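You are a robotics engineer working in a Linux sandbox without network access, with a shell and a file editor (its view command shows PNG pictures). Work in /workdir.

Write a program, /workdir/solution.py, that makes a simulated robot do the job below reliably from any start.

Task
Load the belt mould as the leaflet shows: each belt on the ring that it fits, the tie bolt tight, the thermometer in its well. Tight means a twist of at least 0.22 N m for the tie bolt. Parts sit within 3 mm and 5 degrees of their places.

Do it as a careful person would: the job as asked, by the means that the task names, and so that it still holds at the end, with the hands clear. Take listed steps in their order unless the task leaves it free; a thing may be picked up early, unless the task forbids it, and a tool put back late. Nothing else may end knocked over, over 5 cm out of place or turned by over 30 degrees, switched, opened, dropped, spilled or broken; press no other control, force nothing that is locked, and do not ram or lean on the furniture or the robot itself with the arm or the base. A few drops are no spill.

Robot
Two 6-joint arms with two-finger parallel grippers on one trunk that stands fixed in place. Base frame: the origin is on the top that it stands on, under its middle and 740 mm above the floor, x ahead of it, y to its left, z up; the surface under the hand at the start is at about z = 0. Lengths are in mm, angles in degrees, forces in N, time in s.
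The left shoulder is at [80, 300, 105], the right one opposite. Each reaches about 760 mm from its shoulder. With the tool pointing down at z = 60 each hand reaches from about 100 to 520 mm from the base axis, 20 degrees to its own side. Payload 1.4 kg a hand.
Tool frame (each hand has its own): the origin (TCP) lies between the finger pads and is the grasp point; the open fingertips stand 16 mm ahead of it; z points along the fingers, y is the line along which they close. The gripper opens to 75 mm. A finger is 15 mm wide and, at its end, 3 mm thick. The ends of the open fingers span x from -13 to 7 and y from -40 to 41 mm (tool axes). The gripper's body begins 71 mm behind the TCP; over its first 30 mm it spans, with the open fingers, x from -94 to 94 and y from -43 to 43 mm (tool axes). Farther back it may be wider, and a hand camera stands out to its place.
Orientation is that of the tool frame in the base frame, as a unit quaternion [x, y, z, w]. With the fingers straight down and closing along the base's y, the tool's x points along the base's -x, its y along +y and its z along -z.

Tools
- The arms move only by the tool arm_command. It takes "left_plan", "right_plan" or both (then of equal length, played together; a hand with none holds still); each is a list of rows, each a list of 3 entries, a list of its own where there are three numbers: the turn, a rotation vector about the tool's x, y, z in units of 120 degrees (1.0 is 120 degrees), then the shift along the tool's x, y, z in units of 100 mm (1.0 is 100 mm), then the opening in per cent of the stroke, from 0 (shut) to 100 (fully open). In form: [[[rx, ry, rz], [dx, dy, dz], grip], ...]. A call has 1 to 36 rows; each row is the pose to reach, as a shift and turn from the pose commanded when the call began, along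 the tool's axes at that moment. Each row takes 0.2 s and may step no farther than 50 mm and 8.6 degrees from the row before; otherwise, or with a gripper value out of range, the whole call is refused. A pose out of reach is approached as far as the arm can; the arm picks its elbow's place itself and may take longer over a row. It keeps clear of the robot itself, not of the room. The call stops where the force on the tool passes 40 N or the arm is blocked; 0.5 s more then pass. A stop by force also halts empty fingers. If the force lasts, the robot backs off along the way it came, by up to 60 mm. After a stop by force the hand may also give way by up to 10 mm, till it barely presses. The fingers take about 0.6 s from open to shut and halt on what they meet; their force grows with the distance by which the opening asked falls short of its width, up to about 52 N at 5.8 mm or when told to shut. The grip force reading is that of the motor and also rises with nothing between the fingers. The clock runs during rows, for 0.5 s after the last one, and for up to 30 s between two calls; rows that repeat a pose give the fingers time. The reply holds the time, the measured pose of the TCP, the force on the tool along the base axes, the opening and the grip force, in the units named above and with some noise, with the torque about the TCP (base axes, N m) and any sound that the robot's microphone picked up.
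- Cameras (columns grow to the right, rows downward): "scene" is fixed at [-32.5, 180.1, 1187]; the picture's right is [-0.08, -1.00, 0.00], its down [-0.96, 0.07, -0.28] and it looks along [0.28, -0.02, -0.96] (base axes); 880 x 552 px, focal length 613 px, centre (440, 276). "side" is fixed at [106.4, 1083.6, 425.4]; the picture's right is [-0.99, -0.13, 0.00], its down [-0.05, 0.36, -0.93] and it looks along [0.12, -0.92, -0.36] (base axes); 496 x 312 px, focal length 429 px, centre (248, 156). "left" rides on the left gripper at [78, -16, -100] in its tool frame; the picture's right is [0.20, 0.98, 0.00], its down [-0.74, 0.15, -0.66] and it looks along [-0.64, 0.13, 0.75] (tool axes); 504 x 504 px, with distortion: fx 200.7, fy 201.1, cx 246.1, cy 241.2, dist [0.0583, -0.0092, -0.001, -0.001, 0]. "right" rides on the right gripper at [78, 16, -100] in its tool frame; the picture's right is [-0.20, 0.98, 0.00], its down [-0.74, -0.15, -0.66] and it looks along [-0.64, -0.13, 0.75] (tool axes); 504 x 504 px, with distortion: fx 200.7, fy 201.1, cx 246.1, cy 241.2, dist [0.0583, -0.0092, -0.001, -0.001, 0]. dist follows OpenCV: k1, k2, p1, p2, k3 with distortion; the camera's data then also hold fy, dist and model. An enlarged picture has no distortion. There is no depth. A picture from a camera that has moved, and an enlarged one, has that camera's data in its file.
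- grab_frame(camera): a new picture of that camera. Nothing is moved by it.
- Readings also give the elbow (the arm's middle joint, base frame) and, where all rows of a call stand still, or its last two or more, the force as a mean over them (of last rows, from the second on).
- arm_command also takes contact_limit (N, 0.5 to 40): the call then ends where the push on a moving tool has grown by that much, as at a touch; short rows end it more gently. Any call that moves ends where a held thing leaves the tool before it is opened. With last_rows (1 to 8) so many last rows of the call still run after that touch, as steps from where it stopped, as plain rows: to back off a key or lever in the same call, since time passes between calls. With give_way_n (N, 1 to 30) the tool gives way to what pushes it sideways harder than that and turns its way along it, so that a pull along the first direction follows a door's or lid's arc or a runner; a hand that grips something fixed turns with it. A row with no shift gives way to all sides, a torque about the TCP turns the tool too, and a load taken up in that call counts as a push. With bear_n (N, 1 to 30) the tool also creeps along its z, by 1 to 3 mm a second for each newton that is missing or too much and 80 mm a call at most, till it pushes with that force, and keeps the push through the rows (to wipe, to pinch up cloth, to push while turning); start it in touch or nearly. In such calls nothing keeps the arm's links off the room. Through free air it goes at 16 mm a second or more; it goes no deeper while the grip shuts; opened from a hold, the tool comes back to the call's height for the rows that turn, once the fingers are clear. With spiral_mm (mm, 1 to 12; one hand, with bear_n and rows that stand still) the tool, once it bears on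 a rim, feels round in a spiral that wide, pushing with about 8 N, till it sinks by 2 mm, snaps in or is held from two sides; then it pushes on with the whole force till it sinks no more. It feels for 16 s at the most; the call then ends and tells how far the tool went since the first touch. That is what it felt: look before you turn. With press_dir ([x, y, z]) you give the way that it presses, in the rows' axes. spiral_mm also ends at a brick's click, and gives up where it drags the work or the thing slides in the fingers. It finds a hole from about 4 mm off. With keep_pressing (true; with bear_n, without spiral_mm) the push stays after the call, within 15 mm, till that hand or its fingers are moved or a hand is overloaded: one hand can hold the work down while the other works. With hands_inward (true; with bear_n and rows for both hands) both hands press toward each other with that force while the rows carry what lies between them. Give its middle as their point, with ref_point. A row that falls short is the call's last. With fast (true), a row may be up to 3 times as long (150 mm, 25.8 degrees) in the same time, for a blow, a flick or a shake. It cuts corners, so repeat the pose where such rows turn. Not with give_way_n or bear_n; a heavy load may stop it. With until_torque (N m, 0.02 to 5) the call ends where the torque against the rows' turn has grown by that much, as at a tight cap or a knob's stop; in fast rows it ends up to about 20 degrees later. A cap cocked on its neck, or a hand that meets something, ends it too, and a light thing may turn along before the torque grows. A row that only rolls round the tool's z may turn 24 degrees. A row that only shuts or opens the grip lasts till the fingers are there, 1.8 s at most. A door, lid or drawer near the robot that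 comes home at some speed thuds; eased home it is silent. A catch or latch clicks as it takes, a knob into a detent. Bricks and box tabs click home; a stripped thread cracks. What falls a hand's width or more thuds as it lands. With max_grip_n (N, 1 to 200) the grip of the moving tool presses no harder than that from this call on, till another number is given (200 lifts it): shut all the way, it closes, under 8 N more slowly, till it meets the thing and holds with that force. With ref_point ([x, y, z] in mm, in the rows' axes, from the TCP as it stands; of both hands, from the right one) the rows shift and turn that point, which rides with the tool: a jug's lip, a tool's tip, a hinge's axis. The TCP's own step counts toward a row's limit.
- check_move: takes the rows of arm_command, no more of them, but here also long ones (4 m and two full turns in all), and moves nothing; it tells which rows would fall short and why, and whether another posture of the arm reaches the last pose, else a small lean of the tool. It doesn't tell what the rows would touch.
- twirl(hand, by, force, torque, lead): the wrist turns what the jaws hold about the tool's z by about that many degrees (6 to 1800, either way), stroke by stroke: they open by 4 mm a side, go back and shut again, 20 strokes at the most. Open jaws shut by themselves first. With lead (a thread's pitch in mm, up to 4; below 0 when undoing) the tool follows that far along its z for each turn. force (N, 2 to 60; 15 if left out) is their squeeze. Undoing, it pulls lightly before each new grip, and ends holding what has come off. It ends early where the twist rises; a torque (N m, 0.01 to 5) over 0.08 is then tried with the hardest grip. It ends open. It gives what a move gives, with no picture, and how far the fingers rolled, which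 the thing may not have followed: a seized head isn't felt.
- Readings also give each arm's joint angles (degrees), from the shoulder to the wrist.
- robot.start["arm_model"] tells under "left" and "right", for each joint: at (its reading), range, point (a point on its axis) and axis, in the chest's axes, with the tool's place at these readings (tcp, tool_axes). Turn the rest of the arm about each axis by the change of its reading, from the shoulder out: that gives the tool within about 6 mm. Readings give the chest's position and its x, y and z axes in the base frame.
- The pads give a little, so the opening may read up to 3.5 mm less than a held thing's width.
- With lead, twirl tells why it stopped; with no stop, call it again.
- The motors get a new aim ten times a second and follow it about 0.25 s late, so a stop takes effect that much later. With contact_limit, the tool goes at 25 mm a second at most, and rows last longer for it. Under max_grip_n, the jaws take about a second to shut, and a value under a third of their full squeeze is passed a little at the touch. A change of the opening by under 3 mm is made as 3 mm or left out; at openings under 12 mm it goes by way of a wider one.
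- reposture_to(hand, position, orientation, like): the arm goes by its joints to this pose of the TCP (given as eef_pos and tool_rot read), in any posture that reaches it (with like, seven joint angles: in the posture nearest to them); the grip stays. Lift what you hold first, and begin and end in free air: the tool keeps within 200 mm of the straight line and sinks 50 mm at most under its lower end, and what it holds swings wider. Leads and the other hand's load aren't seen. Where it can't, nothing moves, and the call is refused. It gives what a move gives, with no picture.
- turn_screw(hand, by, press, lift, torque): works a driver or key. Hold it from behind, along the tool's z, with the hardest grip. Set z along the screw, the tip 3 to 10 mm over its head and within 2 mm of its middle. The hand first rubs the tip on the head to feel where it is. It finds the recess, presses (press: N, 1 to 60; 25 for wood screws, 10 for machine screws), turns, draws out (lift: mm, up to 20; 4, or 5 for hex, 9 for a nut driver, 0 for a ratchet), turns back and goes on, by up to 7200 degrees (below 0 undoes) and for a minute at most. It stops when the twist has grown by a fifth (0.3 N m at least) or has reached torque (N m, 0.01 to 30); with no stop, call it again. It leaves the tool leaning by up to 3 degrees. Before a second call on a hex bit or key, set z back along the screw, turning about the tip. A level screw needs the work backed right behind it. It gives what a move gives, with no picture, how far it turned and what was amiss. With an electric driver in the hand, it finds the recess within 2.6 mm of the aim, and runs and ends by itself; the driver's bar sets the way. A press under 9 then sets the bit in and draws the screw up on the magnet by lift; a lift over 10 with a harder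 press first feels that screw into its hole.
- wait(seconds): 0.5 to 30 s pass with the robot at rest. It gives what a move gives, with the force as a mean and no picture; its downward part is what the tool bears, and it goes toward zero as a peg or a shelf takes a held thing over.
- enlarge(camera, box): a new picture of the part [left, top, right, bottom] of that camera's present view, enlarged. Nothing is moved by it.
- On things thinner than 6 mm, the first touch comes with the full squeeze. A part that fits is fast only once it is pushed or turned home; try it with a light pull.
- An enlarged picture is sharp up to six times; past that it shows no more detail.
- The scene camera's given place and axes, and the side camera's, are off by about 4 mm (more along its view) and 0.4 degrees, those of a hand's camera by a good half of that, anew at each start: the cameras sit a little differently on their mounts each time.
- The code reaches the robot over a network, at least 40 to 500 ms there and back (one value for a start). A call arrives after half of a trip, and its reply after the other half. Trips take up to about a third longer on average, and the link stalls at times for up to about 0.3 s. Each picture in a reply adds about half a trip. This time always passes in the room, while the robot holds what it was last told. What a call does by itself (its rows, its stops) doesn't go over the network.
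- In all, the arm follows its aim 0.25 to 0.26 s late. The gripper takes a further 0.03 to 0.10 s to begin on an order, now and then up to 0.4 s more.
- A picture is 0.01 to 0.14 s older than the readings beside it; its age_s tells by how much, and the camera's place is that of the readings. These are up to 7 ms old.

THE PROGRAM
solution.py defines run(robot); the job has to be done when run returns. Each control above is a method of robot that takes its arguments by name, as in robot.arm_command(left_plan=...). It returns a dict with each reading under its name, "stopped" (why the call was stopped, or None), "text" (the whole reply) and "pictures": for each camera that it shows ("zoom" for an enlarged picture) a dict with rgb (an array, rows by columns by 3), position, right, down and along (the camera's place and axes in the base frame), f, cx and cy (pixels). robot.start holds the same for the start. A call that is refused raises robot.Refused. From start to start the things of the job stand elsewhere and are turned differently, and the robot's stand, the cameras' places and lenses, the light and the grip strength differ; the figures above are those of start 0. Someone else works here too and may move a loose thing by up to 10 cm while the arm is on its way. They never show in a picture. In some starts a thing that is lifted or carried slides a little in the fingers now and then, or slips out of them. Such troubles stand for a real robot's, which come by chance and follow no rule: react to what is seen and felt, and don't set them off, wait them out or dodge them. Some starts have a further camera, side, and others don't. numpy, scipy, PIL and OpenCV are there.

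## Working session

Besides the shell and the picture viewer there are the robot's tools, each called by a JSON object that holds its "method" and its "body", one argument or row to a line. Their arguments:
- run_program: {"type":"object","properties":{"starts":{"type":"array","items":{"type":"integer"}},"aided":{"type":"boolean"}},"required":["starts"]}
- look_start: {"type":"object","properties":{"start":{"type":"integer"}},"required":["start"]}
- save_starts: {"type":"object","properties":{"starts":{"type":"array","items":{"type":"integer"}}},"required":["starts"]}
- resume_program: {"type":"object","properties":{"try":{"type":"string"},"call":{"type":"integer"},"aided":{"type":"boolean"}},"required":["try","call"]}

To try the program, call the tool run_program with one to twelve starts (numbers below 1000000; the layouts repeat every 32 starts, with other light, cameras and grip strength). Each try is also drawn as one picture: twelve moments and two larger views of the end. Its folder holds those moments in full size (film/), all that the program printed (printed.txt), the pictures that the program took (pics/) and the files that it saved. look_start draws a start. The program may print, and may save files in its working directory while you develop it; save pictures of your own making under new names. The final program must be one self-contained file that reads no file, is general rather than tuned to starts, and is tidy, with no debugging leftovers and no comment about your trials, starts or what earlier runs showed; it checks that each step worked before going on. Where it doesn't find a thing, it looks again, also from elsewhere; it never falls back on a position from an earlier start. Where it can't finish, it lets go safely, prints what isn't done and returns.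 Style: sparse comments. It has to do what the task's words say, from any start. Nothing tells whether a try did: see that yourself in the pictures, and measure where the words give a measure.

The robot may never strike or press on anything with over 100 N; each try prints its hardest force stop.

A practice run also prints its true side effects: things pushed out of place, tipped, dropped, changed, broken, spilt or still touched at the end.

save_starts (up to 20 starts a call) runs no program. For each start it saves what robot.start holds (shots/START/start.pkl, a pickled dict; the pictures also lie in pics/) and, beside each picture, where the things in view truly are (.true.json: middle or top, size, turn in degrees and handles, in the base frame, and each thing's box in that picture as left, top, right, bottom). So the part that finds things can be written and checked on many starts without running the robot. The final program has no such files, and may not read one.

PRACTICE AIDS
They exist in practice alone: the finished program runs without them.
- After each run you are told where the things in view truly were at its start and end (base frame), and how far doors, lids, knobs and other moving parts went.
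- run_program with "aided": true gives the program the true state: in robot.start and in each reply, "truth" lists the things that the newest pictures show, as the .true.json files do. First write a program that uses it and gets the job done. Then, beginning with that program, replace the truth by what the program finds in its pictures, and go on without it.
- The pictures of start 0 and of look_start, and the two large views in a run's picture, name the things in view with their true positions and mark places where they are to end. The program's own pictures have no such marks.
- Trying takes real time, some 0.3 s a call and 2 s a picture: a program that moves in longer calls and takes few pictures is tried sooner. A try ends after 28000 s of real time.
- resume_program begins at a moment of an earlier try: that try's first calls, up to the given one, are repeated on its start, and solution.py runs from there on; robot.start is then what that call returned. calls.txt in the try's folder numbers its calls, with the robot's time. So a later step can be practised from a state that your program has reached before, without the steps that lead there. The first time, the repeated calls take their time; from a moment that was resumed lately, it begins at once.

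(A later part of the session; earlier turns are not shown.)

```bash
cd /workdir; cat dev/p60_cell.py dev/p90_run.py
```

```text
# ---------------------------------------------------------------- knowing the table

LEAST_MERIT = dict.fromkeys(ROUND, 0.6) | {'base': 0.55, 'holder': 0.5, 'roll': 0.55, 'bolt': 0.52, 'thermometer': 0.48}
MOULD = [f'{kind} {size}' for size in SIZES for kind in ('ring', 'belt')] + ['cover', 'collar']
NEEDED = ['base', 'leaflet'] + MOULD + list(RODS)
SEATS = {f'{kind} {size}': 18 + 21 * i + rise
         for i, size in enumerate(SIZES) for kind, rise in (('ring', 0), ('belt', 8))}
SEATS.update(cover=123, collar=137)


def upright(T):
    return abs(T[2, 2]) > 0.95


class Table:
    """What stands where, kept up to date from pictures together with the errors of arms and cameras."""

    def __init__(self, robot):
        self.robot, self.estimate, self.things, self.stacked = robot, Estimate(), {}, {}
        self.mirages, self.misses = [], dict.fromkeys(NEEDED, 0)
        self.arms = {hand: Arm(robot, hand, self.estimate) for hand in SIDES}
        self.cameras = {hand: arm.camera for hand, arm in self.arms.items()}
        self.lenses = {camera: View(picture) for camera, picture in robot.start['pictures'].items()}
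        for camera in set(self.lenses) - set(SIDES):
            T = self.lenses[camera].T
            self.cameras[camera] = Frame(self.estimate, camera, T, freedom((4, 4, 8), (0.4, 0.4, 0.4), T[:3, :3]))

    def __getitem__(self, name):
        return self.things[name].pose

    def middle(self, name):
        return apply(self[name], SHAPES[name].centre)

    def put(self, name, T, doubt=8.0):
        """Notes a thing as lying free at the pose T."""
        if name in RODS and not upright(T):
            free = rod_freedom(T, doubt, 4.0)
        else:
            free = freedom((doubt, doubt, 0), (0, 0, 0 if isinstance(SHAPES[name], Lathe) else 3))
        self.things[name] = Frame(self.estimate, name, T, free, pivot=apply(T, SHAPES[name].centre))
        self.stacked.pop(name, None)
        for part, local in list(self.stacked.items()) * (name == 'base'):
            self.fix(part, local)

    def fix(self, name, local):
        """Notes a part as sitting on the mould, at a pose given from the base."""
        self.stacked[name] = local
        self.mount(name, self.things['base'], local, freedom((0.4, 0.4, 2.5 if name in RODS else 0.2)))

    def forget(self, name):
        self.stacked.pop(name, None)
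        for each in [name] + list(self.stacked) * (name == 'base'):
            self.things.pop(each, None)

    def mount(self, name, parent, T, free, pivot=None):
        """Notes a thing as riding on a hand or on the base, at the pose T there."""
        self.things[name] = Frame(self.estimate, name, T, free, parent, pivot)

    def solids(self, but=()):
        return [(SHAPES[name], thing.pose) for name, thing in self.things.items() if name not in but]

    def aim_view(self, view, but=()):
        """Gives a view its camera's best known pose and all that may hide things from it."""
        view.T, view.screens = self.cameras[view.camera].pose, self.solids(but)
        for hand, arm in self.arms.items():
            if 'fingers' not in but:
                view.screens.append((fingers(arm.width), arm.pose))
            if hand == view.camera:
                view.screens.append((PALM, arm.pose))
            else:
                centres, radii = arm.balls(arm.q, body_balls(hand))
                view.screens.append((Balls(centres, np.minimum(0.75 * radii, 45)), np.eye(4)))

    def take(self, camera, box=None):
        if box is None:
            return self.robot.grab_frame(camera=camera)['pictures'][camera]
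        return self.robot.enlarge(camera=camera, box=box)['pictures']['zoom']

    def view(self, camera, picture):
        view = View(picture, camera)
        self.aim_view(view)
        return view

    def wide(self, camera):
        return self.view(camera, self.take(camera))

    def close_up(self, camera, point, radius):
        """An enlarged view of a ball round a point."""
        lens = self.lenses[camera]
        lens.T = self.cameras[camera].pose
        half = np.clip(radius * lens.scale(point) / lens.size[1], 0.09, 0.49) * lens.size
        centre = np.clip(lens.project(point), half, lens.size - half)
        return self.view(camera, self.take(camera, np.r_[centre - half, centre + half].round().astype(int).tolist()))

    def overview(self, camera):
        width, height = self.lenses[camera].size.tolist()
        boxes = [[width * i // 3, height * j // 3, width * (i + 1) // 3, height * (j + 1) // 3]
                 for i in range(3) for j in range(3)]
        return self.view(camera, stitched(self.take(camera), [self.take(camera, box) for box in boxes], 2.4))

    def measure(self, view, frame, shape, least=0.55, blur=1.0):
        """Fits a shape that rides on a frame, and corrects the estimate by it; gives the fit if it holds."""
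        camera, T, C = self.cameras[view.camera], frame.pose, view.T
        pivot = apply(T, shape.centre)
        if Contour(view, shape, T, most=60).share < 0.2:
            return None

        def drift():
            D = C @ inv(camera.pose) @ frame.pose @ inv(T)
            return np.r_[apply(D, pivot) - pivot, rotvec(D[:3, :3])]

        H = self.estimate.slopes(camera.keys + frame.keys, drift)
        free = np.linalg.cholesky(2 * H @ self.estimate.P @ H.T + np.diag([1, 1, 1, 0.2, 0.2, 0.2])).T
        fit = Fit(view, shape, T, free, shape is BOLT)
        if fit.support < max(least, 0.62):
            fit = max(fit, Fit(view, shape, T, free, shape is not BOLT), key=lambda each: each.support)
        if fit.support < least or fit.share < 0.2 or fit.count < 15:
            return None
        noise = blur * np.hypot(0.3, 0.15 * view.scale(pivot))
        root = np.linalg.cholesky(fit.firmness * min(10, fit.count / 8) / noise ** 2 + 1e-9 * np.eye(6)).T
        back = inv(free.T)
        return fit if self.estimate.update(root @ back @ H, lambda: root @ (back @ drift() - fit.x), 6.0) else None

    def sight(self, view, name, least=0.55):
        self.aim_view(view, [name])
        fit = self.measure(view, self.things[name], SHAPES[name], least - 0.1 * (name in RODS))
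        if fit and name in RODS and not self.things[name].parent:
            self.bed_down(name)
        return fit

    def bed_down(self, name):
        """Corrects the pose of a loose rod, whose height is hard to see, so that it rests on something."""
        balls = load_balls(SHAPES[name], np.eye(4), 4)
        under = apply(self[name], balls[:, :3]) * [1, 1, 0] + 5 * UP
        sure, possible = np.zeros((2, len(balls)))
        for other in self.things:
            top = {'holder': 12, 'belt': 12, 'base': 18}.get(other.split()[0], 0)
            beside = SHAPES[other].distance(apply(inv(self[other]), under))
            sure, possible = np.maximum(sure, top * (beside < -3)), np.maximum(possible, top * (beside < 5))

        def misfit():
            heights = apply(self[name], balls[:, :3])[:, 2] - balls[:, 3] + 0.5
            return np.array([min((heights - sure).min(), 0) + max((heights - possible).min(), 0)])

        self.estimate.update(self.estimate.slopes([name], misfit), misfit, 12.0)

    def sight_fingers(self, view):
        self.aim_view(view, ['fingers'])
        view.screens = []
        arm = self.arms[view.camera]
        return self.measure(view, arm, fingers(arm.width), 0.5)

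    def landmarks(self, view):
        """The things that stand still and are well within a view, the largest first."""
        names = [name for name, thing in self.things.items() if name in ('base', 'holder', *ROUND)
                 and thing.parent not in self.arms.values()]
        px = view.project(np.reshape([self.middle(name) for name in names], (-1, 3)))
        sizes = {name: SHAPES[name].bound * view.scale(self.middle(name)) for name in names}
        return sorted((name for name, p in zip(names, px) if (0 < p).all() and (p < view.size).all()
                       and 10 < sizes[name] < 600), key=sizes.get, reverse=True)

    def align(self, view, names=None):
        """Corrects the estimate by landmarks in a view, first as a whole; gives how many fit."""
        names = names or self.landmarks(view)[:8]
        if len(names) > 1:
            self.aim_view(view, names)
            group = Body(*[(SHAPES[name], inv(self[names[0]]) @ self[name]) for name in names])
            self.measure(view, self.things[names[0]], group, 0.35, 6.0)
        return sum(bool(self.sight(view, name)) for name in names)

    def free_for(self, name, T):
        """Whether a thing at the pose T leaves room for those already found."""
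        centre = apply(T, SHAPES[name].centre)
        for other in set(self.things) - {name, *RODS}:
            if name in RODS and not upright(T) and other.split()[0] in ('belt', 'holder'):
                continue
            local = apply(inv(self[other]), centre[None]) * [1, 1, 0] + 5 * UP
            if SHAPES[other].distance(local)[0] < 9 or (other in ROUND and norm(local[0, :2]) < SHAPES[other].radius):
                return False
        return True

    def discover(self, search, names):
        """Notes the things that fit well; the longer one has been missed, the less well it has to fit."""
        names = [name for name in names if name not in self.things and name not in self.stacked]
        if not names:
            return
        self.aim_view(search.view)
        search.blank_out()
        found = [(score - 0.12 * sum(name == other and gap(T, S)[0] < 25 for other, S in self.mirages), name, T)
                 for name in names for score, T in search.candidates(name, self.free_for)]
        for score, name, T in sorted(found, key=lambda each: -each[0]):
            least = LEAST_MERIT[name] * np.interp(self.misses.get(name, 0), (6, 30), (1, 0.7))
            if name not in self.things and score > least and self.free_for(name, T):
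                self.put(name, T, 15.0)
                self.sight(search.view, name, 0.4)

    def discover_leaflet(self, view):
        self.aim_view(view)
        base = self['base']
        free = freedom((40, 20, 2), (1, 0, 4), base[:3, :3])
        fit = max((Fit(view, LEAFLET, base @ shift(x, 340), free, True) for x in (-100, -50, 0)),
                  key=lambda fit: fit.support * fit.share ** 0.3)
        if fit.support > 0.4 and fit.share > 0.3:
            self.put('leaflet', fit.T)

    def survey(self, view, *region):
        """Adds what a view shows of the things not yet found, the large ones first."""
        view.balance()
        search = Search(view, *region)
        self.discover(search, ['base', 'holder', 'roll'])
        if 'base' in self.things and 'leaflet' not in self.things:
            self.discover_leaflet(view.halved())
        for names in (MOULD, ['bolt'], ['thermometer']):
            self.discover(search, names)
        self.misses = {name: 0 if name in self.things else count + 1 for name, count in self.misses.items()}


# ---------------------------------------------------------------- the job

MOST_TRIES = 10
MOST_FAILURES = 40
EASY_REACH = 630


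class Job(Loader):
    """Takes the steps in their order, and tries again where one goes wrong."""

    def __init__(self, table):
        super().__init__(table)
        self.steps = [(self.stack, name) for name in MOULD] + [
            (self.insert, 'bolt'), (self.confirm, 'bolt'), (self.tighten, 'bolt'),
            (self.insert, 'thermometer'), (self.confirm, 'thermometer')]
        self.done, self.failures = set(), 0

    def steps_left(self):
        return [(action, name) for action, name in self.steps if name not in self.table.stacked
                or action in (self.confirm, self.tighten) and (action, name) not in self.done]

    def get_ready(self):
        self.look_from_above(NEEDED)
        self.look_around(['base'])
        if 'base' not in self.table.things:
            raise Trouble('the mould base is nowhere to be seen')
        self.look_from_above(['leaflet'])
        for arm in self.arms:
            self.calibrate(arm)
        self.look_around([*MOULD, *RODS])
        for name in self.loose():
            self.bring_within_reach(name)

    def loose(self):
        return [name for name in [*RODS, *MOULD] if name in self.table.things and not self.table.things[name].parent]

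    def seek(self, name):
        self.look_from_above([name])
        self.look_around([name])
        return name in self.table.things

    def look_in_place(self, name):
        """Looks whether a thing that is nowhere on the table is on the mould after all."""
        if name in RODS:
            return self.confirm(name)
        point = self.seat(name)[:3, 3]
        arm = self.observers(point, 150, 0, 30)[0]
        self.behold(arm, point, 150, 0, 30)
        self.seated(arm, name)

    def uncover(self, name):
        """Lays aside what lies on a thing, or keeps the hands from it."""
        table = self.table
        near = [other for other in self.loose() if 0 < norm(table.middle(other) - table.middle(name)) < 200]
        for other in near[:]:
            points = apply(inv(table[name]), load_balls(SHAPES[other], table[other])[:, :3])
            if other in RODS and name not in RODS and SHAPES[name].distance(points).min() < 9:
                self.lay_aside(other)
                near.remove(other)
        if np.isinf(self.ratings(name, table[name]).min()):
            self.inspect(name)
        for other in near:
            if np.isfinite(self.ratings(name, table[name]).min()):
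                return
            if np.isfinite(self.ratings(name, table[name], but=[other]).min()):
                self.lay_aside(other)

    def bring_within_reach(self, name):
        """Clears the way for a part that lies too far off to be taken, and drags it nearer."""
        table = self.table
        for _ in range(8):
            arm = min(self.arms, key=lambda each: norm(table.middle(name) - each.foot))
            away = (table.middle(name) - arm.foot) * [1, 1, 0]
            if name in RODS or norm(away) < EASY_REACH + 20 or np.isfinite(self.ratings(name, table[name]).min()):
                return
            outward, stroke = unit(away), norm(away) - EASY_REACH
            for other in self.loose():
                along, beside, _ = (table.middle(other) - table.middle(name)) @ rz(bearing(outward))
                if -stroke - 170 < along < 0 and abs(beside) < 85 + SHAPES[other].bound:
                    self.lay_aside(other)
            self.drag(arm, name, -min(stroke, 70) * outward)
            if not self.seek(name):
                raise Trouble(f'{name} is nowhere to be seen')

    def lay_aside(self, name):
        rests, arm = self.rests(name), self.holder(name)
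        costs = np.array([self.ratings(name, T) for T in rests])
        if arm:
            a, h = self.arms.index(arm), HOLDS[name].index(arm.hold)
        else:
            a, h = self.take(name, Plan(costs.min(0)))
        if np.isfinite(costs[:, a, h]).any():
            return self.set_down(self.arms[a], rests[costs[:, a, h].argmin()])
        as_held = pose(self.table[name][:3, :3])
        balls = load_balls(SHAPES[name], as_held)
        self.set_down(self.arms[a], self.rests(name, [lifted(as_held, (balls[:, 3] - balls[:, 2]).max())])[0])

    def find_mould(self):
        """Finds the base anew, with all that sits on it."""
        table, was = self.table, self.table['base']
        for posture in [None, *ASIDE]:
            for arm in self.arms * (posture is not None):
                self.park(arm, posture)
            table.forget('base')
            table.survey(table.overview('scene'))
            if 'base' in table.things:
                return
            table.put('base', was)
        raise Trouble('the mould base is nowhere to be seen')

    def recover(self, trouble, failures):
        """Gets the hands clear after a step has gone wrong, and notes what they no longer hold."""
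        for arm in self.arms:
            way_back, stuck_at = arm.way_back, arm.q
            if arm.load:
                self.feel_load(arm)
            elif arm.opening < 10:
                arm.grip(arm.width + 20)
            if way_back:
                arm.mishaps.append(stuck_at)
                arm.play(way_back)
            elif Room(self.table, arm).gaps(arm.q[None])[0] < 15:
                arm.retreat(lifted(arm.pose, 30), 6)
        if isinstance(trouble, Lost):
            self.find_mould()
        for arm in self.arms:
            if arm.load and failures % 3 == 0:
                self.lay_aside(arm.load)

    def persist(self, action, *arguments):
        """Does something, and tries again where it goes wrong."""
        trouble = None
        for failures in range(MOST_TRIES):
            try:
                if trouble:
                    self.recover(trouble, failures)
                action(*arguments)
            except (Trouble, self.table.robot.Refused) as error:
                trouble, self.failures = error, self.failures + 1
                print(error)
            else:
                for arm in self.arms:
                    arm.mishaps.clear()
                return True
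        return False

    def take_step(self):
        action, name = self.steps_left()[0]
        if not self.seek(name):
            return self.look_in_place(name)
        if name in self.loose():
            self.bring_within_reach(name)
            self.uncover(name)
        action(name)
        self.done.add((action, name))

    def clear_hands(self):
        for arm in self.arms:
            if arm.load:
                self.lay_aside(arm.load)
        for arm in self.arms:
            self.park(arm)


def run(robot):
    job = Job(Table(robot))
    going = job.persist(job.unfold) and job.persist(job.get_ready)
    while going and job.steps_left():
        going = job.persist(job.take_step) and job.failures < MOST_FAILURES
    job.persist(job.clear_hands)
    left = [f'{action.__name__} {name}' for action, name in job.steps_left()]
    print('Not done: ' + ', '.join(left) if left else 'The mould is loaded.')
```

```bash
cd /workdir; cat dev/p75_handle.py dev/p80_job.py
```

```text
# ---------------------------------------------------------------- taking and leaving things

PAD = np.array([-1.5, 0.0, 8.0])
FINGERTIPS = np.array([(5, 0, 14.5), (-13, 0, 14.5)])
SPINS = np.array([pose(rz(a)) for a in range(0, 360, 10)])


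class Hold:
    """A way to hold a thing: its pose T in the tool frame, and the width between the pads."""

    def __init__(self, T, width, force, cost=0.0):
        self.T, self.width, self.force, self.cost = T, width, force, cost
        self.opening = min(width + 12, STROKE)
        self.height = apply(inv(T), PAD)[2]


def part_holds(name):
    """Rings by their body, belts by their wall, the others by their sides."""
    radius, kind = SHAPES[name].radius, name.split()[0]
    width, force, tips = {'ring': (2 * radius - 8, 30, 11.5), 'belt': (4, 12, 7.5)}.get(kind, (2 * radius, 30, 3.5))
    holds = []
    for tilt in range(-35, 51, 5):
        tool = downward((0, 0, 0), 0, tilt) @ shift(*-PAD)
        tool = lifted(tool, tips - apply(tool, FINGERTIPS)[:, 2].min())
        for aside in (radius - 1.65, 1.65 - radius) if kind == 'belt' else (0,):
            holds.append(Hold(inv(shift(y=aside) @ tool), width, force, abs(tilt - 8) / 40))
    return holds


def rod_holds(shape, height, width, slants, cost):
    """Holds across the axis at a height; slant is the angle from the fingers to the rod's tip."""
    outline = np.vstack([beads((6, 0, 14), (6, 0, -70), 29), beads((-6, 0, 12), (-78, 0, -71), 37)])
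    hand = np.vstack([outline + [0, width / 2 + 2.5, 0], beads((-90, 0, -60), (90, 0, -80), 40)])
    poses = [shift(*PAD) @ pose(ry(180 + slant)) @ shift(z=-height) for slant in slants]
    return [Hold(T, width, 35, cost + (slant < 0) / 2) for T, slant in zip(poses, slants)
            if shape.distance(apply(inv(T), hand)).min() > 2]


def both_ways(*span):
    return [sign * slant for slant in range(*span) for sign in (1, -1)]


HOLDS = {name: part_holds(name) for name in MOULD}
HOLDS['bolt'] = [hold for height, width, cost in ((120, 8, 0), (108, 8, 0.3), (80, 8, 0.6), (162, 38, 2))
                 for hold in rod_holds(BOLT, height, width, both_ways(54, 125, 10), cost)]
HOLDS['thermometer'] = (rod_holds(THERMOMETER, 62, 38, range(-50, 111, 10), 0)
                        + rod_holds(THERMOMETER, 22, 3.8, both_ways(90, 181, 15), 0)
                        + rod_holds(THERMOMETER, 34, 3.8, both_ways(75, 121, 15), 0.5))
RESTS = {'bolt': [pose(rz(yaw)) @ lying(85, 11.5, 5.5) for yaw in range(0, 360, 30)],
         'thermometer': [ON_DIAL] + [pose(rz(yaw)) @ lying(34, 12, 17) for yaw in range(0, 360, 45)]}
MEETINGS = [pose(rz(yaw) @ ry(90), (x, 0, z)) @ shift(z=-40)
            for x, z in ((230, 200), (330, 230), (400, 300)) for yaw in (-115, -90, -65, 65, 90, 115)]


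def backed(T, distance, in_air=False):
    """Tool poses drawn back from a grasp: along the fingers, or as nearly upwards as the pads allow."""
    way = -T[..., :3, 2] if in_air else unit(UP - T[..., 2:3, 1] * T[..., :3, 1])
    T = T.copy()
    T[..., :3, 3] += distance * way
    return T


def aligned(R, T):
    """The pose with the origin and axis of T whose spin about that axis is nearest to the turn R."""
    return pose(swing(R[:3, 2], T[:3, 2]) @ R[:3, :3], T[:3, 3])


class Plan:
    """For each hand and hold of a thing: what it costs to get it to its goal, and where to take it first."""

    def __init__(self, costs):
        self.costs, self.stations = costs, {}

    def add(self, stations, stances, partners=None):
        """Allows for a change of grip at each station: on the table or, between partner holds, in the air."""
        before = self.costs.copy()
        for T in stations:
            here = stances(T)
            onward = here + before
            onward = onward.min() if partners is None else np.where(partners, onward[::-1, None], np.inf).min(2)
            for key in zip(*np.nonzero(here + onward + 1 < self.costs)):
                self.stations[key] = T, partners is not None
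            self.costs = np.minimum(self.costs, here + onward + 1)


class Handler(Mover):
    """Picks things up, hands them over and sets them down."""

    def holder(self, name):
        return next((arm for arm in self.arms if arm.load == name), None)

    def stances(self, arm, name, T, holds, backs=(0, 20, 50), but=(), in_air=False, alone=True):
        """For each hold of a thing at the pose T: the best spin about its axis, and the cost."""
        poses = T @ SPINS @ inv([hold.T for hold in holds])[:, None]
        openings = np.array([hold.opening for hold in holds])
        askew = np.polyval([20, 0, 3, 0], np.abs(poses[..., 2, 1])) * (not in_air)
        spins, costs = np.zeros(len(holds), int), np.zeros(len(holds))
        for opening in set(openings):
            i = openings == opening
            room = Room(self.table, arm, opening, [name, *but], alone)
            spins[i], costs[i] = room.best([backed(poses[i], back, in_air) for back in backs], askew[i])
        return SPINS[spins], costs + [hold.cost / 2 for hold in holds]

    def ratings(self, name, T, **options):
        return np.array([self.stances(arm, name, T, HOLDS[name], **options)[1] for arm in self.arms])

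    def rests(self, name, attitudes=None):
        """Poses in which a thing may be left on the table, with room round it and near both arms."""
        table, shape = self.table, SHAPES[name]
        spots = apply(table['base'], np.mgrid[-330:331:30, -150:181:30, 0:1].reshape(3, -1).T)
        solids = table.solids([name]) + [(MAST, np.eye(4))] + [(PEDESTAL, shift(*arm.foot)) for arm in self.arms]
        awkward = sum((norm(spots - arm.foot, axis=1) - 330) ** 2 for arm in self.arms) ** 0.5
        attitudes, rests = attitudes or RESTS.get(name, [np.eye(4)] * 3), []
        for T in attitudes:
            axis = apply(T, np.linspace(0, shape.top, 6)[:, None] * UP) * [1, 1, 0] + 6 * UP
            points = (spots[:, None] + axis).reshape(-1, 3)
            gaps = np.min([solid.distance(apply(inv(S), points)) for solid, S in solids], 0)
            gaps = gaps.reshape(len(spots), -1).min(1) - shape.radius
            best = np.argmin(awkward + 300 * shortfall(gaps, 60) + 3000 * shortfall(gaps, 20))
            rests.append(shift(*spots[best]) @ T)
            awkward = awkward + 150 / len(attitudes) * (norm(spots - spots[best], axis=1) < 70)
        return rests

    def check_place(self, arm, name, margin):
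        """Makes sure that a thing lies where it is thought to; seeks it nearby if not."""
        table = self.table
        was = table.middle(name)
        view = table.close_up(arm.hand, was, SHAPES[name].bound + margin)
        if table.sight(view, name):
            return
        if self.holder(name):
            self.sight_load(self.holder(name), view)
            return
        table.put(name, table[name], 6.0)
        if not table.sight(view, name, 0.6):
            had = table[name]
            table.forget(name)
            table.survey(table.wide(arm.hand), was[:2] - 170, was[:2] + 170)
            if name not in table.things:
                table.mirages.append((name, had))
            raise Trouble(f'{name} was not where it had been seen')

    def inspect(self, name):
        """Has a near look at a thing that lies on the table."""
        point = self.table.middle(name)
        arm = self.observers(point, 170)[0]
        if self.behold(arm, point, 170):
            self.check_place(arm, name, 45)

    def pick(self, arm, name, hold, spin):
        """Takes a thing from the table, or from the other hand."""
        table, giver = self.table, self.holder(name)
        turn = table[name] @ spin

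        def grasp(back):
            return backed(aligned(turn, table[name]) @ inv(hold.T), back, bool(giver))

        self.make_room(arm)
        self.travel(arm, grasp(50), hold.opening)
        self.check_place(arm, name, 35)
        arm.go(grasp(20))
        self.check_place(arm, name, 18)
        try:
            if arm.go(grasp(0), 6, 1.4, shake=1.3, shaking=0.8, free=False) > 4:
                raise Trouble(f'something keeps the hand from {name}')
            self.close_on(arm, name, hold)
        except Trouble:
            for other in HOLDS[name]:
                other.cost += 2 * np.less(gap(other.T, hold.T), (15, 12)).all()
            raise
        if giver:
            giver.grip(giver.hold.opening + 8)
            giver.load = None
        leaving = giver or arm
        leaving.play(leaving.line(backed(leaving.at(leaving.aim), 45, bool(giver)), 10))
        if name in RODS:
            self.sight_load(arm)

    def close_on(self, arm, name, hold):
        arm.grip(0, max_grip_n=hold.force)
        if not max(hold.width - 4.5, 1.0) < arm.width < hold.width + 2.5:
            arm.grip(hold.opening)
            raise Trouble(f'the grip on {name} failed')
        held = inv(arm.pose) @ self.table[name]
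        held[1, 3] += hold.T[1, 3] - apply(held, hold.height * UP)[1]
        arm.load, arm.hold = name, hold
        self.doubt_hold(arm, held)

    def doubt_hold(self, arm, held=None, scale=1.0):
        """Allows for the load having slid in the fingers."""
        held = self.table.things[arm.load].local if held is None else held
        free = freedom((1.5 * scale, 0.5, 1.5 * scale), (1 + scale / 2, 2.5 * scale, 1 + scale / 2))
        self.table.mount(arm.load, arm, held, free, PAD)

    def sight_load(self, arm, view=None):
        """Looks how a thing sits in the hand; tells whether it could be seen."""
        table = self.table
        view = view or table.close_up(arm.hand, table.middle(arm.load), SHAPES[arm.load].bound + 20)
        for scale, least in ((1, 0.55), (4, 0.6)):
            self.doubt_hold(arm, scale=scale)
            if table.sight(view, arm.load, least):
                return True
        self.doubt_hold(arm, scale=2)
        self.feel_load(arm)
        return False

    def feel_load(self, arm):
        name = arm.load
        arm.grip(0)
        if arm.width < max(arm.hold.width - 6, 1.0):
            arm.load = None
            self.table.forget(name)
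            raise Trouble(f'{name} has slipped out of the hand')

    def bearer(self, arm, T, **options):
        """The spin about its axis in which a hand best brings its load to the pose T, as a turn of the load."""
        held = copy(arm.hold)
        held.T = self.table.things[arm.load].local
        spins, costs = self.stances(arm, arm.load, T, [held], **options)
        if np.isinf(costs[0]):
            raise Trouble(f'{arm.hand} arm cannot bring {arm.load} to its place')
        return T @ spins[0] @ inv(held.T)

    def carrying(self, arm, turn, T):
        """The tool pose near a given turn that puts the load's origin and axis on those of T."""
        held = self.table.things[arm.load].local
        return aligned(turn @ held, T) @ inv(held)

    def release(self, arm, opening):
        arm.grip(opening)
        name, arm.load = arm.load, None
        self.table.put(name, self.table[name], 3.0)

    def set_down(self, arm, T):
        name, turn = arm.load, self.bearer(arm, T, backs=(2, 35))
        self.make_room(arm)
        self.travel(arm, backed(self.carrying(arm, turn, T), 25))
        spare = 0 if self.sight_load(arm) else 2
        arm.go(self.carrying(arm, turn, lifted(T, spare)), 5, 2.0, shake=1.3, shaking=0.8, free=False)
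        self.release(arm, arm.hold.opening)
        self.table.put(name, T, 3.0)
        arm.retreat(backed(arm.at(arm.aim), 45), 10)
        self.check_place(arm, name, 30)

    def drag(self, arm, name, way):
        """Slides a part with the shut fingertips of the outstretched arm: on its top, or hooked behind a belt."""
        table, shape = self.table, SHAPES[name]
        beyond, first, last = (shape.radius, 8, 8) if name.startswith('belt') else (0, 18, 30)
        tilts, sides, leads = np.array(np.meshgrid(range(46, 77, 2), (-1, 1), (3, 6, 9, 12))).reshape(3, -1)
        spots = np.outer(leads + beyond, -unit(way)) + shape.top * UP

        def poses(step, steeper=0):
            return np.array([downward(table[name][:3, 3] + spot + step, bearing(-way) - 14 * side, tilt - steeper)
                             @ pose(rz(90 * side)) @ shift(z=-14) for tilt, side, spot in zip(tilts, sides, spots)])

        def path():
            steps = np.array([poses(22 * UP), poses(0), poses(way, 12)])
            room = Room(table, arm, 0, [name], True)
            variants, costs = room.best(steps[:, None], tilts / 12 - leads / 4, enough=10)
            if np.isinf(costs[0]):
                raise Trouble(f'{name} lies out of reach')
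            return steps[:, variants[0]]

        self.make_room(arm)
        arm.grip(0, max_grip_n=12)
        self.travel(arm, path()[0])
        self.check_place(arm, name, 35)
        above, touch, end = path()
        self.travel(arm, above)
        pressed = shift(*2 * unit(way) - first * UP) @ touch
        arm.play(arm.line(pressed, 2) + arm.line(lifted(end, -last), 1.5, pressed), behind=45)
        arm.go(lifted(end, 30), 10)
        table.forget(name)

    def plan(self, name, goal_costs):
        """Adds changes of grip to a plan until there is an easy way to the goal."""
        plan, start = Plan(goal_costs), self.ratings(name, self.table[name])
        heights = np.array([hold.height for hold in HOLDS[name]])
        partners = heights - heights[:, None] > 25
        if name == 'thermometer' and (start + plan.costs).min() > 5:
            plan.add(MEETINGS, lambda T: self.ratings(name, T, backs=(0, 50), in_air=True), partners)
        for enough in (5 + 3 * (name in RODS), 99):
            if (start + plan.costs).min() > enough:
                plan.add(self.rests(name), lambda T: self.ratings(name, T))
        return plan

    def take(self, name, plan):
        """Takes a thing with the hand and hold that suit a plan best; gives their numbers."""
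        giver = self.holder(name)
        ways = [self.stances(arm, name, self.table[name], HOLDS[name], in_air=bool(giver), alone=not giver)
                for arm in self.arms]
        costs = plan.costs + [cost + (np.inf if arm is giver else 0) for arm, (_, cost) in zip(self.arms, ways)]
        a, h = np.unravel_index(costs.argmin(), costs.shape)
        if np.isinf(costs[a, h]):
            raise Trouble(f'no hand can take {name}')
        self.pick(self.arms[a], name, HOLDS[name][h], ways[a][0][h])
        return a, h

    def fetch(self, name, goal_costs):
        """Gets a thing into a hand that can bring it to its goal; gives that arm."""
        plan = self.plan(name, goal_costs)
        for _ in range(5):
            key = self.take(name, plan)
            arm = self.arms[key[0]]
            if key not in plan.stations:
                return arm
            T, in_air = plan.stations[key]
            if in_air:
                self.travel(arm, self.carrying(arm, self.bearer(arm, T, backs=(0, 50), in_air=True), T))
                self.sight_load(arm)
            else:
                self.set_down(arm, T)
        raise Trouble(f'{name} does not come within reach')


# ---------------------------------------------------------------- stacking the mould

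class Stacker(Handler):
    """Puts rings, belts, cover and collar on the base."""

    def seat(self, name):
        """Where a part belongs: on the axis of the part that it slips over."""
        below = ['base'] + [other for other in MOULD[:MOULD.index(name)] if not other.startswith('belt')]
        return shift(*self.table[below[-1]][:2, 3], SEATS[name])

    def see_mould(self, arm, name):
        """Looks at the top of the mould, where the named part belongs; gives the view."""
        below = (['base'] + MOULD[:MOULD.index(name)])[-3:]
        for radius in (65, 150)[len(below) == 1:]:
            view = self.table.close_up(arm.hand, self.seat(name)[:3, 3] + 10 * UP, radius)
            if sum(bool(self.table.sight(view, other)) for other in below):
                return view
        raise Lost('the mould is not where it had been seen')

    def stack(self, name):
        table, belt = self.table, name.startswith('belt')
        touch = 13 if belt else 5
        way = dict(backs=(8 * belt, touch + 25), but=['base', 'ring' + name[4:]])
        arm = self.holder(name) or self.fetch(name, self.ratings(name, self.seat(name), **way))
        turn = self.bearer(arm, self.seat(name), **way)

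        def over(height):
            return self.carrying(arm, turn, lifted(self.seat(name), height))

        self.make_room(arm)
        self.travel(arm, over(touch + 22))
        for step in range(5):
            if not (self.sight_load(arm, self.see_mould(arm, name)) or self.sight_load(arm)):
                raise Trouble(f'{name} is not seen in the hand')
            if step and norm((table[name] - self.seat(name))[:2, 3]) < 0.8 + 0.2 * step:
                break
            arm.go(over(touch + 4), 8, 1.2)
        # A belt is let go when the finger inside it is about to meet its ring.
        lowest = 14 + SEATS[name] - apply(over(0), FINGERTIPS)[:, 2].min() if belt else -0.5
        arm.go(over(lowest), 3, 2.0, shake=1.2, shaking=0.8, free=False)
        self.release(arm, arm.width + 4 if belt else arm.hold.opening)
        for _ in range(4):
            arm.retreat(lifted(arm.at(arm.aim), 28), 6)
            if self.seated(arm, name):
                return
            if not belt or norm((table[name] - self.seat(name))[:2, 3]) > 8:
                break
            self.press_belt(arm, name)
        raise Trouble(f'{name} does not sit in its place')

    def press_belt(self, arm, name):
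        """Pushes a belt that hangs on its ring down with both fingertips."""
        T = arm.at(arm.aim)
        T = pose(swing(T[:3, 1], T[:3, 1] * [1, 1, 0]) @ T[:3, :3])
        tips = apply(T, FINGERTIPS)
        T[:3, 3] = self.seat(name)[:3, 3] + 12 * UP - [*tips.mean(0)[:2], tips[:, 2].min()]
        arm.go(lifted(T, 16), 8, 1.0, opening=2 * SHAPES[name].radius - 7)
        arm.go(lifted(T, -0.5), 2, 2.0, shake=1.2, shaking=0.8, free=False)

    def seated(self, arm, name):
        """Looks whether a part sits in its place, and if so notes it as part of the mould."""
        table = self.table
        base = table.things['base']
        for scale in (1, 2.5):
            table.mount(name, base, inv(base.pose) @ self.seat(name), scale * freedom((1.5, 1.5, 3), (4, 4, 0)))
            if table.sight(self.see_mould(arm, name), name) and table[name][2, 3] > SEATS[name] - 5:
                break
        else:
            table.forget(name)
            raise Trouble(f'{name} is not seen in its place')
        off, lean = (table[name] - self.seat(name))[:3, 3], angle(table[name][:3, 2], UP)
        if norm(off) > 2.2 or lean > 3.5:
            table.put(name, table[name], 3.0)
            return False
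        table.fix(name, inv(base.pose) @ shift(*off[:2] / 2) @ self.seat(name))
        return True
```

```bash
cd /workdir; cat dev/p40_kin.py dev/p50_arm.py
```

```text
# ---------------------------------------------------------------- kinematics

SIDES = {'left': 1, 'right': -1}
LOWEST = np.array([-145.0, -85, 5, -85, -85, -114])
HIGHEST = np.array([145.0, 115, 172, 86, 85, 114])
LINKS = [((0, 0, 64), 2), ((20, 0, 41), 1), ((0, 0, 264), 1), ((245, 0, 60), 1), ((74, 0, 0), 2), ((0, 0, 0), 0)]
FLANGE = pose(ry(90), (166.27, 0, -44))


def arm_foot(hand):
    return np.array([60.0, 300.0 * SIDES[hand], 0.0])


def link_frames(hand, q):
    """Frames of the six links and of the tool, for joint angles q of any leading shape."""
    a = np.radians(np.asarray(q, float) - [0, 0, 90, 0, 0, 0])
    frames = [shift(*arm_foot(hand))]
    for j, (offset, axis) in enumerate(LINKS):
        step = np.tile(shift(*offset), a.shape[:-1] + (1, 1))
        u, v = (axis + 1) % 3, (axis + 2) % 3
        step[..., u, u] = step[..., v, v] = np.cos(a[..., j])
        step[..., v, u] = np.sin(a[..., j])
        step[..., u, v] = -step[..., v, u]
        frames.append(frames[-1] @ step)
    return frames[1:] + [frames[-1] @ FLANGE]


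def forward(hand, q):
    return link_frames(hand, q)[-1]


def inverse(hand, T):
    """Joint angles for tool poses T of any leading shape; nan where out of reach."""
    R = T[..., :3, :3]
    x, y, z = np.moveaxis(T[..., :3, 3] - R @ [44, 0, 166.27] - arm_foot(hand) - 105 * UP, -1, 0)
    turn = np.arctan2(y, x)
    radial = np.stack([np.cos(turn), np.sin(turn), 0 * turn], -1)
    across = np.stack([-np.sin(turn), np.cos(turn), 0 * turn], -1)
    sway = np.arcsin(np.clip((R[..., 2] * across).sum(-1), -1, 1))
    pitch = np.arctan2(-R[..., 2, 2], (R[..., 2] * radial).sum(-1))
    roll = np.arctan2((R[..., 0] * across).sum(-1), (R[..., 1] * across).sum(-1))
    u, v = np.hypot(x, y) - 20 - 74 * np.cos(pitch), z + 74 * np.sin(pitch)
    fore = np.hypot(245, 60)
    cosine = (u * u + v * v - 264 ** 2 - fore ** 2) / (2 * 264 * fore)
    bend = np.arccos(np.where(np.abs(cosine) <= 1, cosine, np.nan))
    lean = np.arctan2(u, v) - np.arctan2(fore * np.sin(bend), 264 + fore * cosine)
    elbow = bend + np.arctan2(60, 245)
    return np.degrees(np.stack([turn, lean, elbow, pitch - lean - elbow + np.pi / 2, sway, roll], -1))


def slack(q):
    """Degrees left to the nearest joint limit."""
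    return np.nan_to_num(np.minimum(q - LOWEST, HIGHEST - q).min(-1), nan=-99)


def downward(point, yaw, tilt=0.0):
    """A tool pose with the fingers down, leaning by tilt towards the bearing yaw."""
    return pose(rz(yaw) @ ry(180 - tilt), point)


def beads(a, b, count):
    return np.linspace(a, b, count)


ARM_BALLS = [
    (1, np.vstack([beads((0, 0, 0, 54), (0, 0, 220, 54), 6), (0, 0, 264, 70)])),
    (2, np.vstack([(20, 0, 50, 85), beads((85, 0, 58, 60), (195, 0, 60, 55), 3), (245, 0, 60, 42)])),
    (3, np.array([(50, 0, 0, 40), (74, 0, 45, 40)])),
    (5, beads((10, 0, 0, 38), (60, 0, 0, 33), 3))]
FINGER_BALLS = np.vstack([
    beads((4, 1.5, 13, 2), (3, 3.5, -14, 4), 6), beads((-5, 1.5, 12, 2), (-30, 4, -17, 4), 7),
    beads((-1, 1.5, 13, 2), (-14, 4, -15, 4), 4),
    beads((-1, 6, -26, 8), (-6, 14, -58, 15), 3), beads((-36, 6, -28, 8), (-60, 14, -58, 15), 3),
    beads((-18, 6, -26, 8), (-33, 14, -58, 15), 3)])


def body_balls(hand):
    """Balls (x, y, z, radius) that cover the gripper's body and its camera, in the tool frame."""
    side = -16 * SIDES[hand]
    body = [(x, y, -86, 18) for x in (-76, -50, -22) for y in (-30, 0, 30)]
    return np.vstack([body, beads((86, side, -108, 21), (10, side / 2, -125, 14), 4)])


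def hand_balls(hand, opening):
    finger = FINGER_BALLS + [0, opening / 2, 0, 0]
    return np.vstack([finger, finger * [1, -1, 1, 1], body_balls(hand)])


def load_balls(shape, T, every=6):
    """Balls that cover a turned part, held at the pose T."""
    balls = []
    for z in np.linspace(shape.foot + 3, shape.top - 3, int((shape.top - shape.foot) / 11) + 2):
        r = np.flatnonzero(shape.section[int(z * 10) - 25:int(z * 10) + 30].any(0)).max() / 10
        around = circle(r - 3)[0][::every] if r > 7 else np.zeros(1)
        balls.append(columns(around.real, around.imag, z, 3.5 if r > 7 else r + 1))
    balls = np.vstack(balls)
    return np.c_[apply(T, balls[:, :3]), balls[:, 3]]


def arm_balls(hand, q, carried):
    """Centres and radii of the balls that cover the arm and what rides with its tool."""
    frames = link_frames(hand, q)
    groups = ARM_BALLS + [(6, carried)]
    centres = [balls[:, :3] @ np.swapaxes(frames[i][..., :3, :3], -1, -2) + frames[i][..., None, :3, 3]
               for i, balls in groups]
    return np.concatenate(centres, -2), np.concatenate([balls[:, 3] for _, balls in groups])


# ---------------------------------------------------------------- arms

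class Trouble(Exception):
    """A step went wrong; it may be tried again."""


class Stopped(Trouble):
    """The robot has cut a move short."""


class Lost(Trouble):
    """The mould is not seen where it was."""


class Estimate:
    """A Kalman filter over named groups of numbers."""

    def __init__(self):
        self.x, self.P, self.slots = np.zeros(0), np.zeros((0, 0)), {}

    def __getitem__(self, key):
        return self.x[self.slots[key]]

    def reset(self, key, mean, sigma):
        if key not in self.slots:
            self.slots[key] = len(self.x) + np.arange(len(sigma))
            self.x, self.P = np.pad(self.x, (0, len(sigma))), np.pad(self.P, (0, len(sigma)))
        i = self.slots[key]
        self.P[i] = self.P[:, i] = 0
        self.x[i], self.P[i, i] = mean, np.square(sigma)

    def fade(self, key, kept, sigma):
        """Lets a group drift back towards its unknown state."""
        i = self.slots[key]
        self.x[i] *= kept
        self.P[i] *= kept
        self.P[:, i] *= kept
        self.P[i, i] += (1 - kept ** 2) * np.square(sigma)

    def slopes(self, keys, function):
        value = function()
        H = np.zeros((len(value), len(self.x)))
        for i in np.concatenate([self.slots[key] for key in set(keys)]):
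            if self.P[i, i] > 0:
                self.x[i] += 0.01
                H[:, i] = (function() - value) * 100
                self.x[i] -= 0.01
        return H

    def update(self, H, misfit, gate):
        """Takes in a misfit of unit noise and slopes H, unless it is too large to believe."""
        prior, weight = self.x.copy(), inv(H @ self.P @ H.T + np.eye(len(H)))
        if misfit() @ weight @ misfit() > gate ** 2:
            return False
        gain = self.P @ H.T @ weight
        for _ in range(2):
            self.x = prior + gain @ (H @ (self.x - prior) - misfit())
        self.P -= gain @ H @ self.P
        self.P = (self.P + self.P.T) / 2
        return True


class Frame:
    """A pose that rides on a parent and is known but for the motions in free."""

    def __init__(self, estimate, key, anchor, free, parent=None, pivot=None):
        self.estimate, self.key, self.anchor, self.free, self.parent = estimate, key, anchor, free, parent
        self.pivot = anchor[:3, 3] if pivot is None else pivot
        self.keys = [key] + (parent.keys if parent else [])
        estimate.reset(key, 0, np.arange(6) < len(free))

    @property
    def local(self):
        return displaced(self.anchor, self.estimate[self.key][:len(self.free)] @ self.free, self.pivot)

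    @property
    def pose(self):
        return self.parent.pose @ self.local if self.parent else self.local


def motion(values):
    return pose(rot(values[3:6]), values[:3])


WOBBLE = np.array([0.8, 0.8, 0.8, 0.25, 0.25, 0.25])
STROKE = 75.0
DROOP = np.array([0.05, 0.15, 0.15, 0.25, 0.15, 0.2])
STICKING = np.array([0.12, 0.22, 0.3, 0.2, 0.1, 0.12])
SHAKE = np.array([0.65, 1.0, -1.15, 0.7, 0.6, 0.6])


class Arm:
    """One arm. Its poses are true ones; those that the robot reads or is given are called told."""

    def __init__(self, robot, hand, estimate):
        self.robot, self.hand, self.estimate = robot, hand, estimate
        self.foot = arm_foot(hand)
        # Shift and lean of the foot, zero of each joint, sag of shoulder, elbow and wrist.
        estimate.reset(hand, [4, 0, 0, 0, -0.8, 0, 0, 1, 0, 1, 0, 0, 0, 0, 0.8],
                       [6, 5, 3, 0.6, 1, 0.1, 1.5, 1.2, 1.2, 1.5, 2.5, 3.5, 0.5, 0.5, 0.6])
        self.keys = [hand, hand + ' wobble']
        estimate.reset(self.keys[1], 0, WOBBLE)
        self.read(robot.start)
        self.opening, self.load = STROKE, None
        self.mishaps, self.way_back, self.waypoints = [], [], []
        self.lose_track()
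        mount = inv(self.told) @ View(robot.start['pictures'][hand]).T
        self.camera = Frame(estimate, hand + ' camera', mount, freedom((3, 3, 3), (0.3, 0.3, 0.3)), self)

    def read(self, reply):
        side = SIDES[self.hand]
        angles = np.array(reply[f'{self.hand}_joint angles'])[[0, 1, 3, 4, 5, 6]]
        self.q = angles * [-side, 1, 1, 1, side, -side] - [0, 0, 0, 0, 90 * side, 0]
        self.told = pose(forward(self.hand, self.q)[:3, :3], reply[f'{self.hand}_eef_pos'])
        self.rounding = inv(forward(self.hand, self.q)) @ self.told
        self.width = reply[f'{self.hand}_gripper_width']
        self.reply = reply

    def bent(self, q):
        """The true joint angles for told ones, and the true pose of the arm's stand."""
        errors = self.estimate[self.hand]
        levers = np.sin(np.radians(np.cumsum(q[..., 1:4], -1) - [0, 14, 0]))
        q = q + errors[6:12]
        q[..., 1:4] += errors[12:15] * levers
        return q, shift(*self.foot) @ motion(errors) @ shift(*-self.foot)

    @property
    def wobble(self):
        """The error that holds only near the present posture."""
        return motion(self.estimate[self.keys[1]])

    def at(self, q):
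        true, stand = self.bent(q)
        return stand @ forward(self.hand, true) @ self.wobble

    @property
    def pose(self):
        return self.at(self.q) @ self.rounding

    def joints(self, T):
        """Told joint angles that bring the tool to the true pose T."""
        stand = self.bent(self.q)[1]
        true = q = inverse(self.hand, inv(stand) @ T @ inv(self.wobble))
        for _ in range(2):
            q = q + true - self.bent(q)[0]
        return q

    def balls(self, q, carried):
        true, stand = self.bent(q)
        centres, radii = arm_balls(self.hand, true, carried)
        return apply(stand, centres), radii

    def lose_track(self):
        """Rows count from the pose last commanded, which is not read; it is learnt from where the arm settles."""
        self.sent, self.track = self.told, Estimate()
        free = freedom((8, 8, 8), (1.5, 1.5, 1.5))
        self.offset = Frame(self.track, 'offset', np.eye(4), free, pivot=self.told[:3, 3])
        self.track.reset('droop', 0, DROOP)

    def keep_track(self):
        def misfit():
            return (self.aim - self.q) / STICKING

        self.track.fade('droop', 0.97, DROOP * (3 if self.load == 'bolt' else 1))
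        if not self.track.update(self.track.slopes(['offset', 'droop'], misfit), misfit, 9.0):
            self.lose_track()

    @property
    def command(self):
        return self.offset.pose @ self.sent

    @property
    def aim(self):
        """The joint angles at which the arm should come to rest."""
        q = inverse(self.hand, self.command) + self.track['droop']
        return self.q if np.isnan(q).any() else q

    def play(self, qs, opening=None, behind=22, **options):
        """Runs one row for each set of joint angles; raises Stopped where the arm does not get there."""
        self.opening = self.opening if opening is None else float(np.clip(opening, 0, STROKE))
        self.way_back = []
        poses, trail = [self.command], np.array([self.aim, *qs])
        for T in forward(self.hand, np.array(qs) - self.track['droop']):
            count = int(max(np.divide(gap(poses[-1], T), (48, 8.4))) / (3 if options.get('fast') else 1)) + 1
            poses += [blend(poses[-1], T, (k + 1) / count) for k in range(count)]
        for part in np.array_split(np.array(poses[1:]), -(-len(poses[1:]) // 36)):
            rows = [[(rotvec(D[:3, :3]) / 120).tolist(), (D[:3, 3] / 100).tolist(), self.opening / STROKE * 100]
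                    for D in inv(self.command) @ part]
            before = self.told
            self.read(self.robot.arm_command(**{f'{self.hand}_plan': rows}, **options))
            far, turn = gap(before, self.told)
            self.estimate.fade(self.keys[1], np.exp(-0.06 - far / 150 - turn / 30), WOBBLE)
            self.track.fade('droop', np.exp(-far / 300 - turn / 60), DROOP * (3 if self.load == 'bolt' else 1))
            self.sent = inv(self.offset.pose) @ part[-1]
            far, turn = gap(self.told, part[-1])
            short = [value for key, value in self.reply.items() if 'out of reach' in key]
            stopped = self.reply['stopped'] or far > (7 if short else behind) or turn > (6 if short else 15)
            if stopped or short:
                self.lose_track()
            if stopped:
                away = norm(trail - self.q, axis=1)
                self.way_back = list(trail[:max(np.argmax(away < away.min() + 2), 1)][::-1][:6])
                raise Stopped(f'{self.hand} arm: {self.reply["stopped"] or short or "held back"}')

    def line(self, T, step, start=None):
        """Joint angles along a straight line of the tool to the pose T."""
        start = self.at(self.aim) if start is None else start
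        far, turn = gap(start, T)
        count = int(np.ceil(max(far / step, turn / 5, 1)))
        qs = self.joints(np.array([blend(start, T, (k + 1) / count) for k in range(count)]))
        if slack(qs).min() < -1.5:
            raise Trouble(f'{self.hand} arm cannot reach')
        return list(qs)

    def settle(self, qs, opening=None, shake=1.6, shaking=0.0, free=True, **options):
        """Runs rows, then a fading shake that frees the joints from their friction."""
        sizes = np.r_[np.full(len(qs), shaking), np.linspace(shake, 0.25, 14), 0]
        qs = np.array(list(qs) + [qs[-1]] * 15)
        shake = (sizes * (-1) ** np.arange(len(qs))[::-1])[:, None] * SHAKE
        room = np.minimum(qs - LOWEST, HIGHEST - qs).min(0) + 1.5
        self.play(qs + np.clip(shake, -np.abs(room), np.abs(room)), opening, **options)
        if free:
            self.keep_track()

    def go(self, T, step=15, within=np.inf, point=(0, 0, 0), **options):
        """Moves in a straight line, and settles anew while a point of the tool rests too far off; gives how far."""
        aim = T
        for _ in range(5):
            self.settle(self.line(aim, step), **options)
            miss = apply(T, point) - apply(self.pose, point)
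            if not within < norm(miss) < 7:
                break
            aim = shift(*0.35 * miss) @ aim
        return norm(miss)

    def retreat(self, T, step):
        """Goes as far towards a pose as the joints allow."""
        poses = [blend(self.at(self.aim), T, t) for t in np.linspace(1, 0, 6)]
        self.go(next((S for S in poses if slack(self.joints(S)) > 0), poses[-1]), step)

    def roll(self, angle, step, **options):
        """Turns the last joint alone to an angle, and rests there."""
        q = self.aim
        angles = np.linspace(q[5], angle, int(abs(angle - q[5]) / step) + 2)
        self.play([np.r_[q[:5], each] for each in [*angles[1:], angle, angle, angle]], **options)

    @property
    def twist(self):
        """The torque against a clockwise turn of the last joint, in N m."""
        force = self.reply.get(f'{self.hand}_mean force', self.reply[f'{self.hand}_force'])
        lever = -FLANGE[2, 3] / 1000 * self.told[:3, 0]
        return -self.told[:3, 2] @ (self.reply[f'{self.hand}_wrist_torque'] + np.cross(lever, force))

    def grip(self, opening, **options):
        self.play([self.aim] * 3, opening, **options)
```

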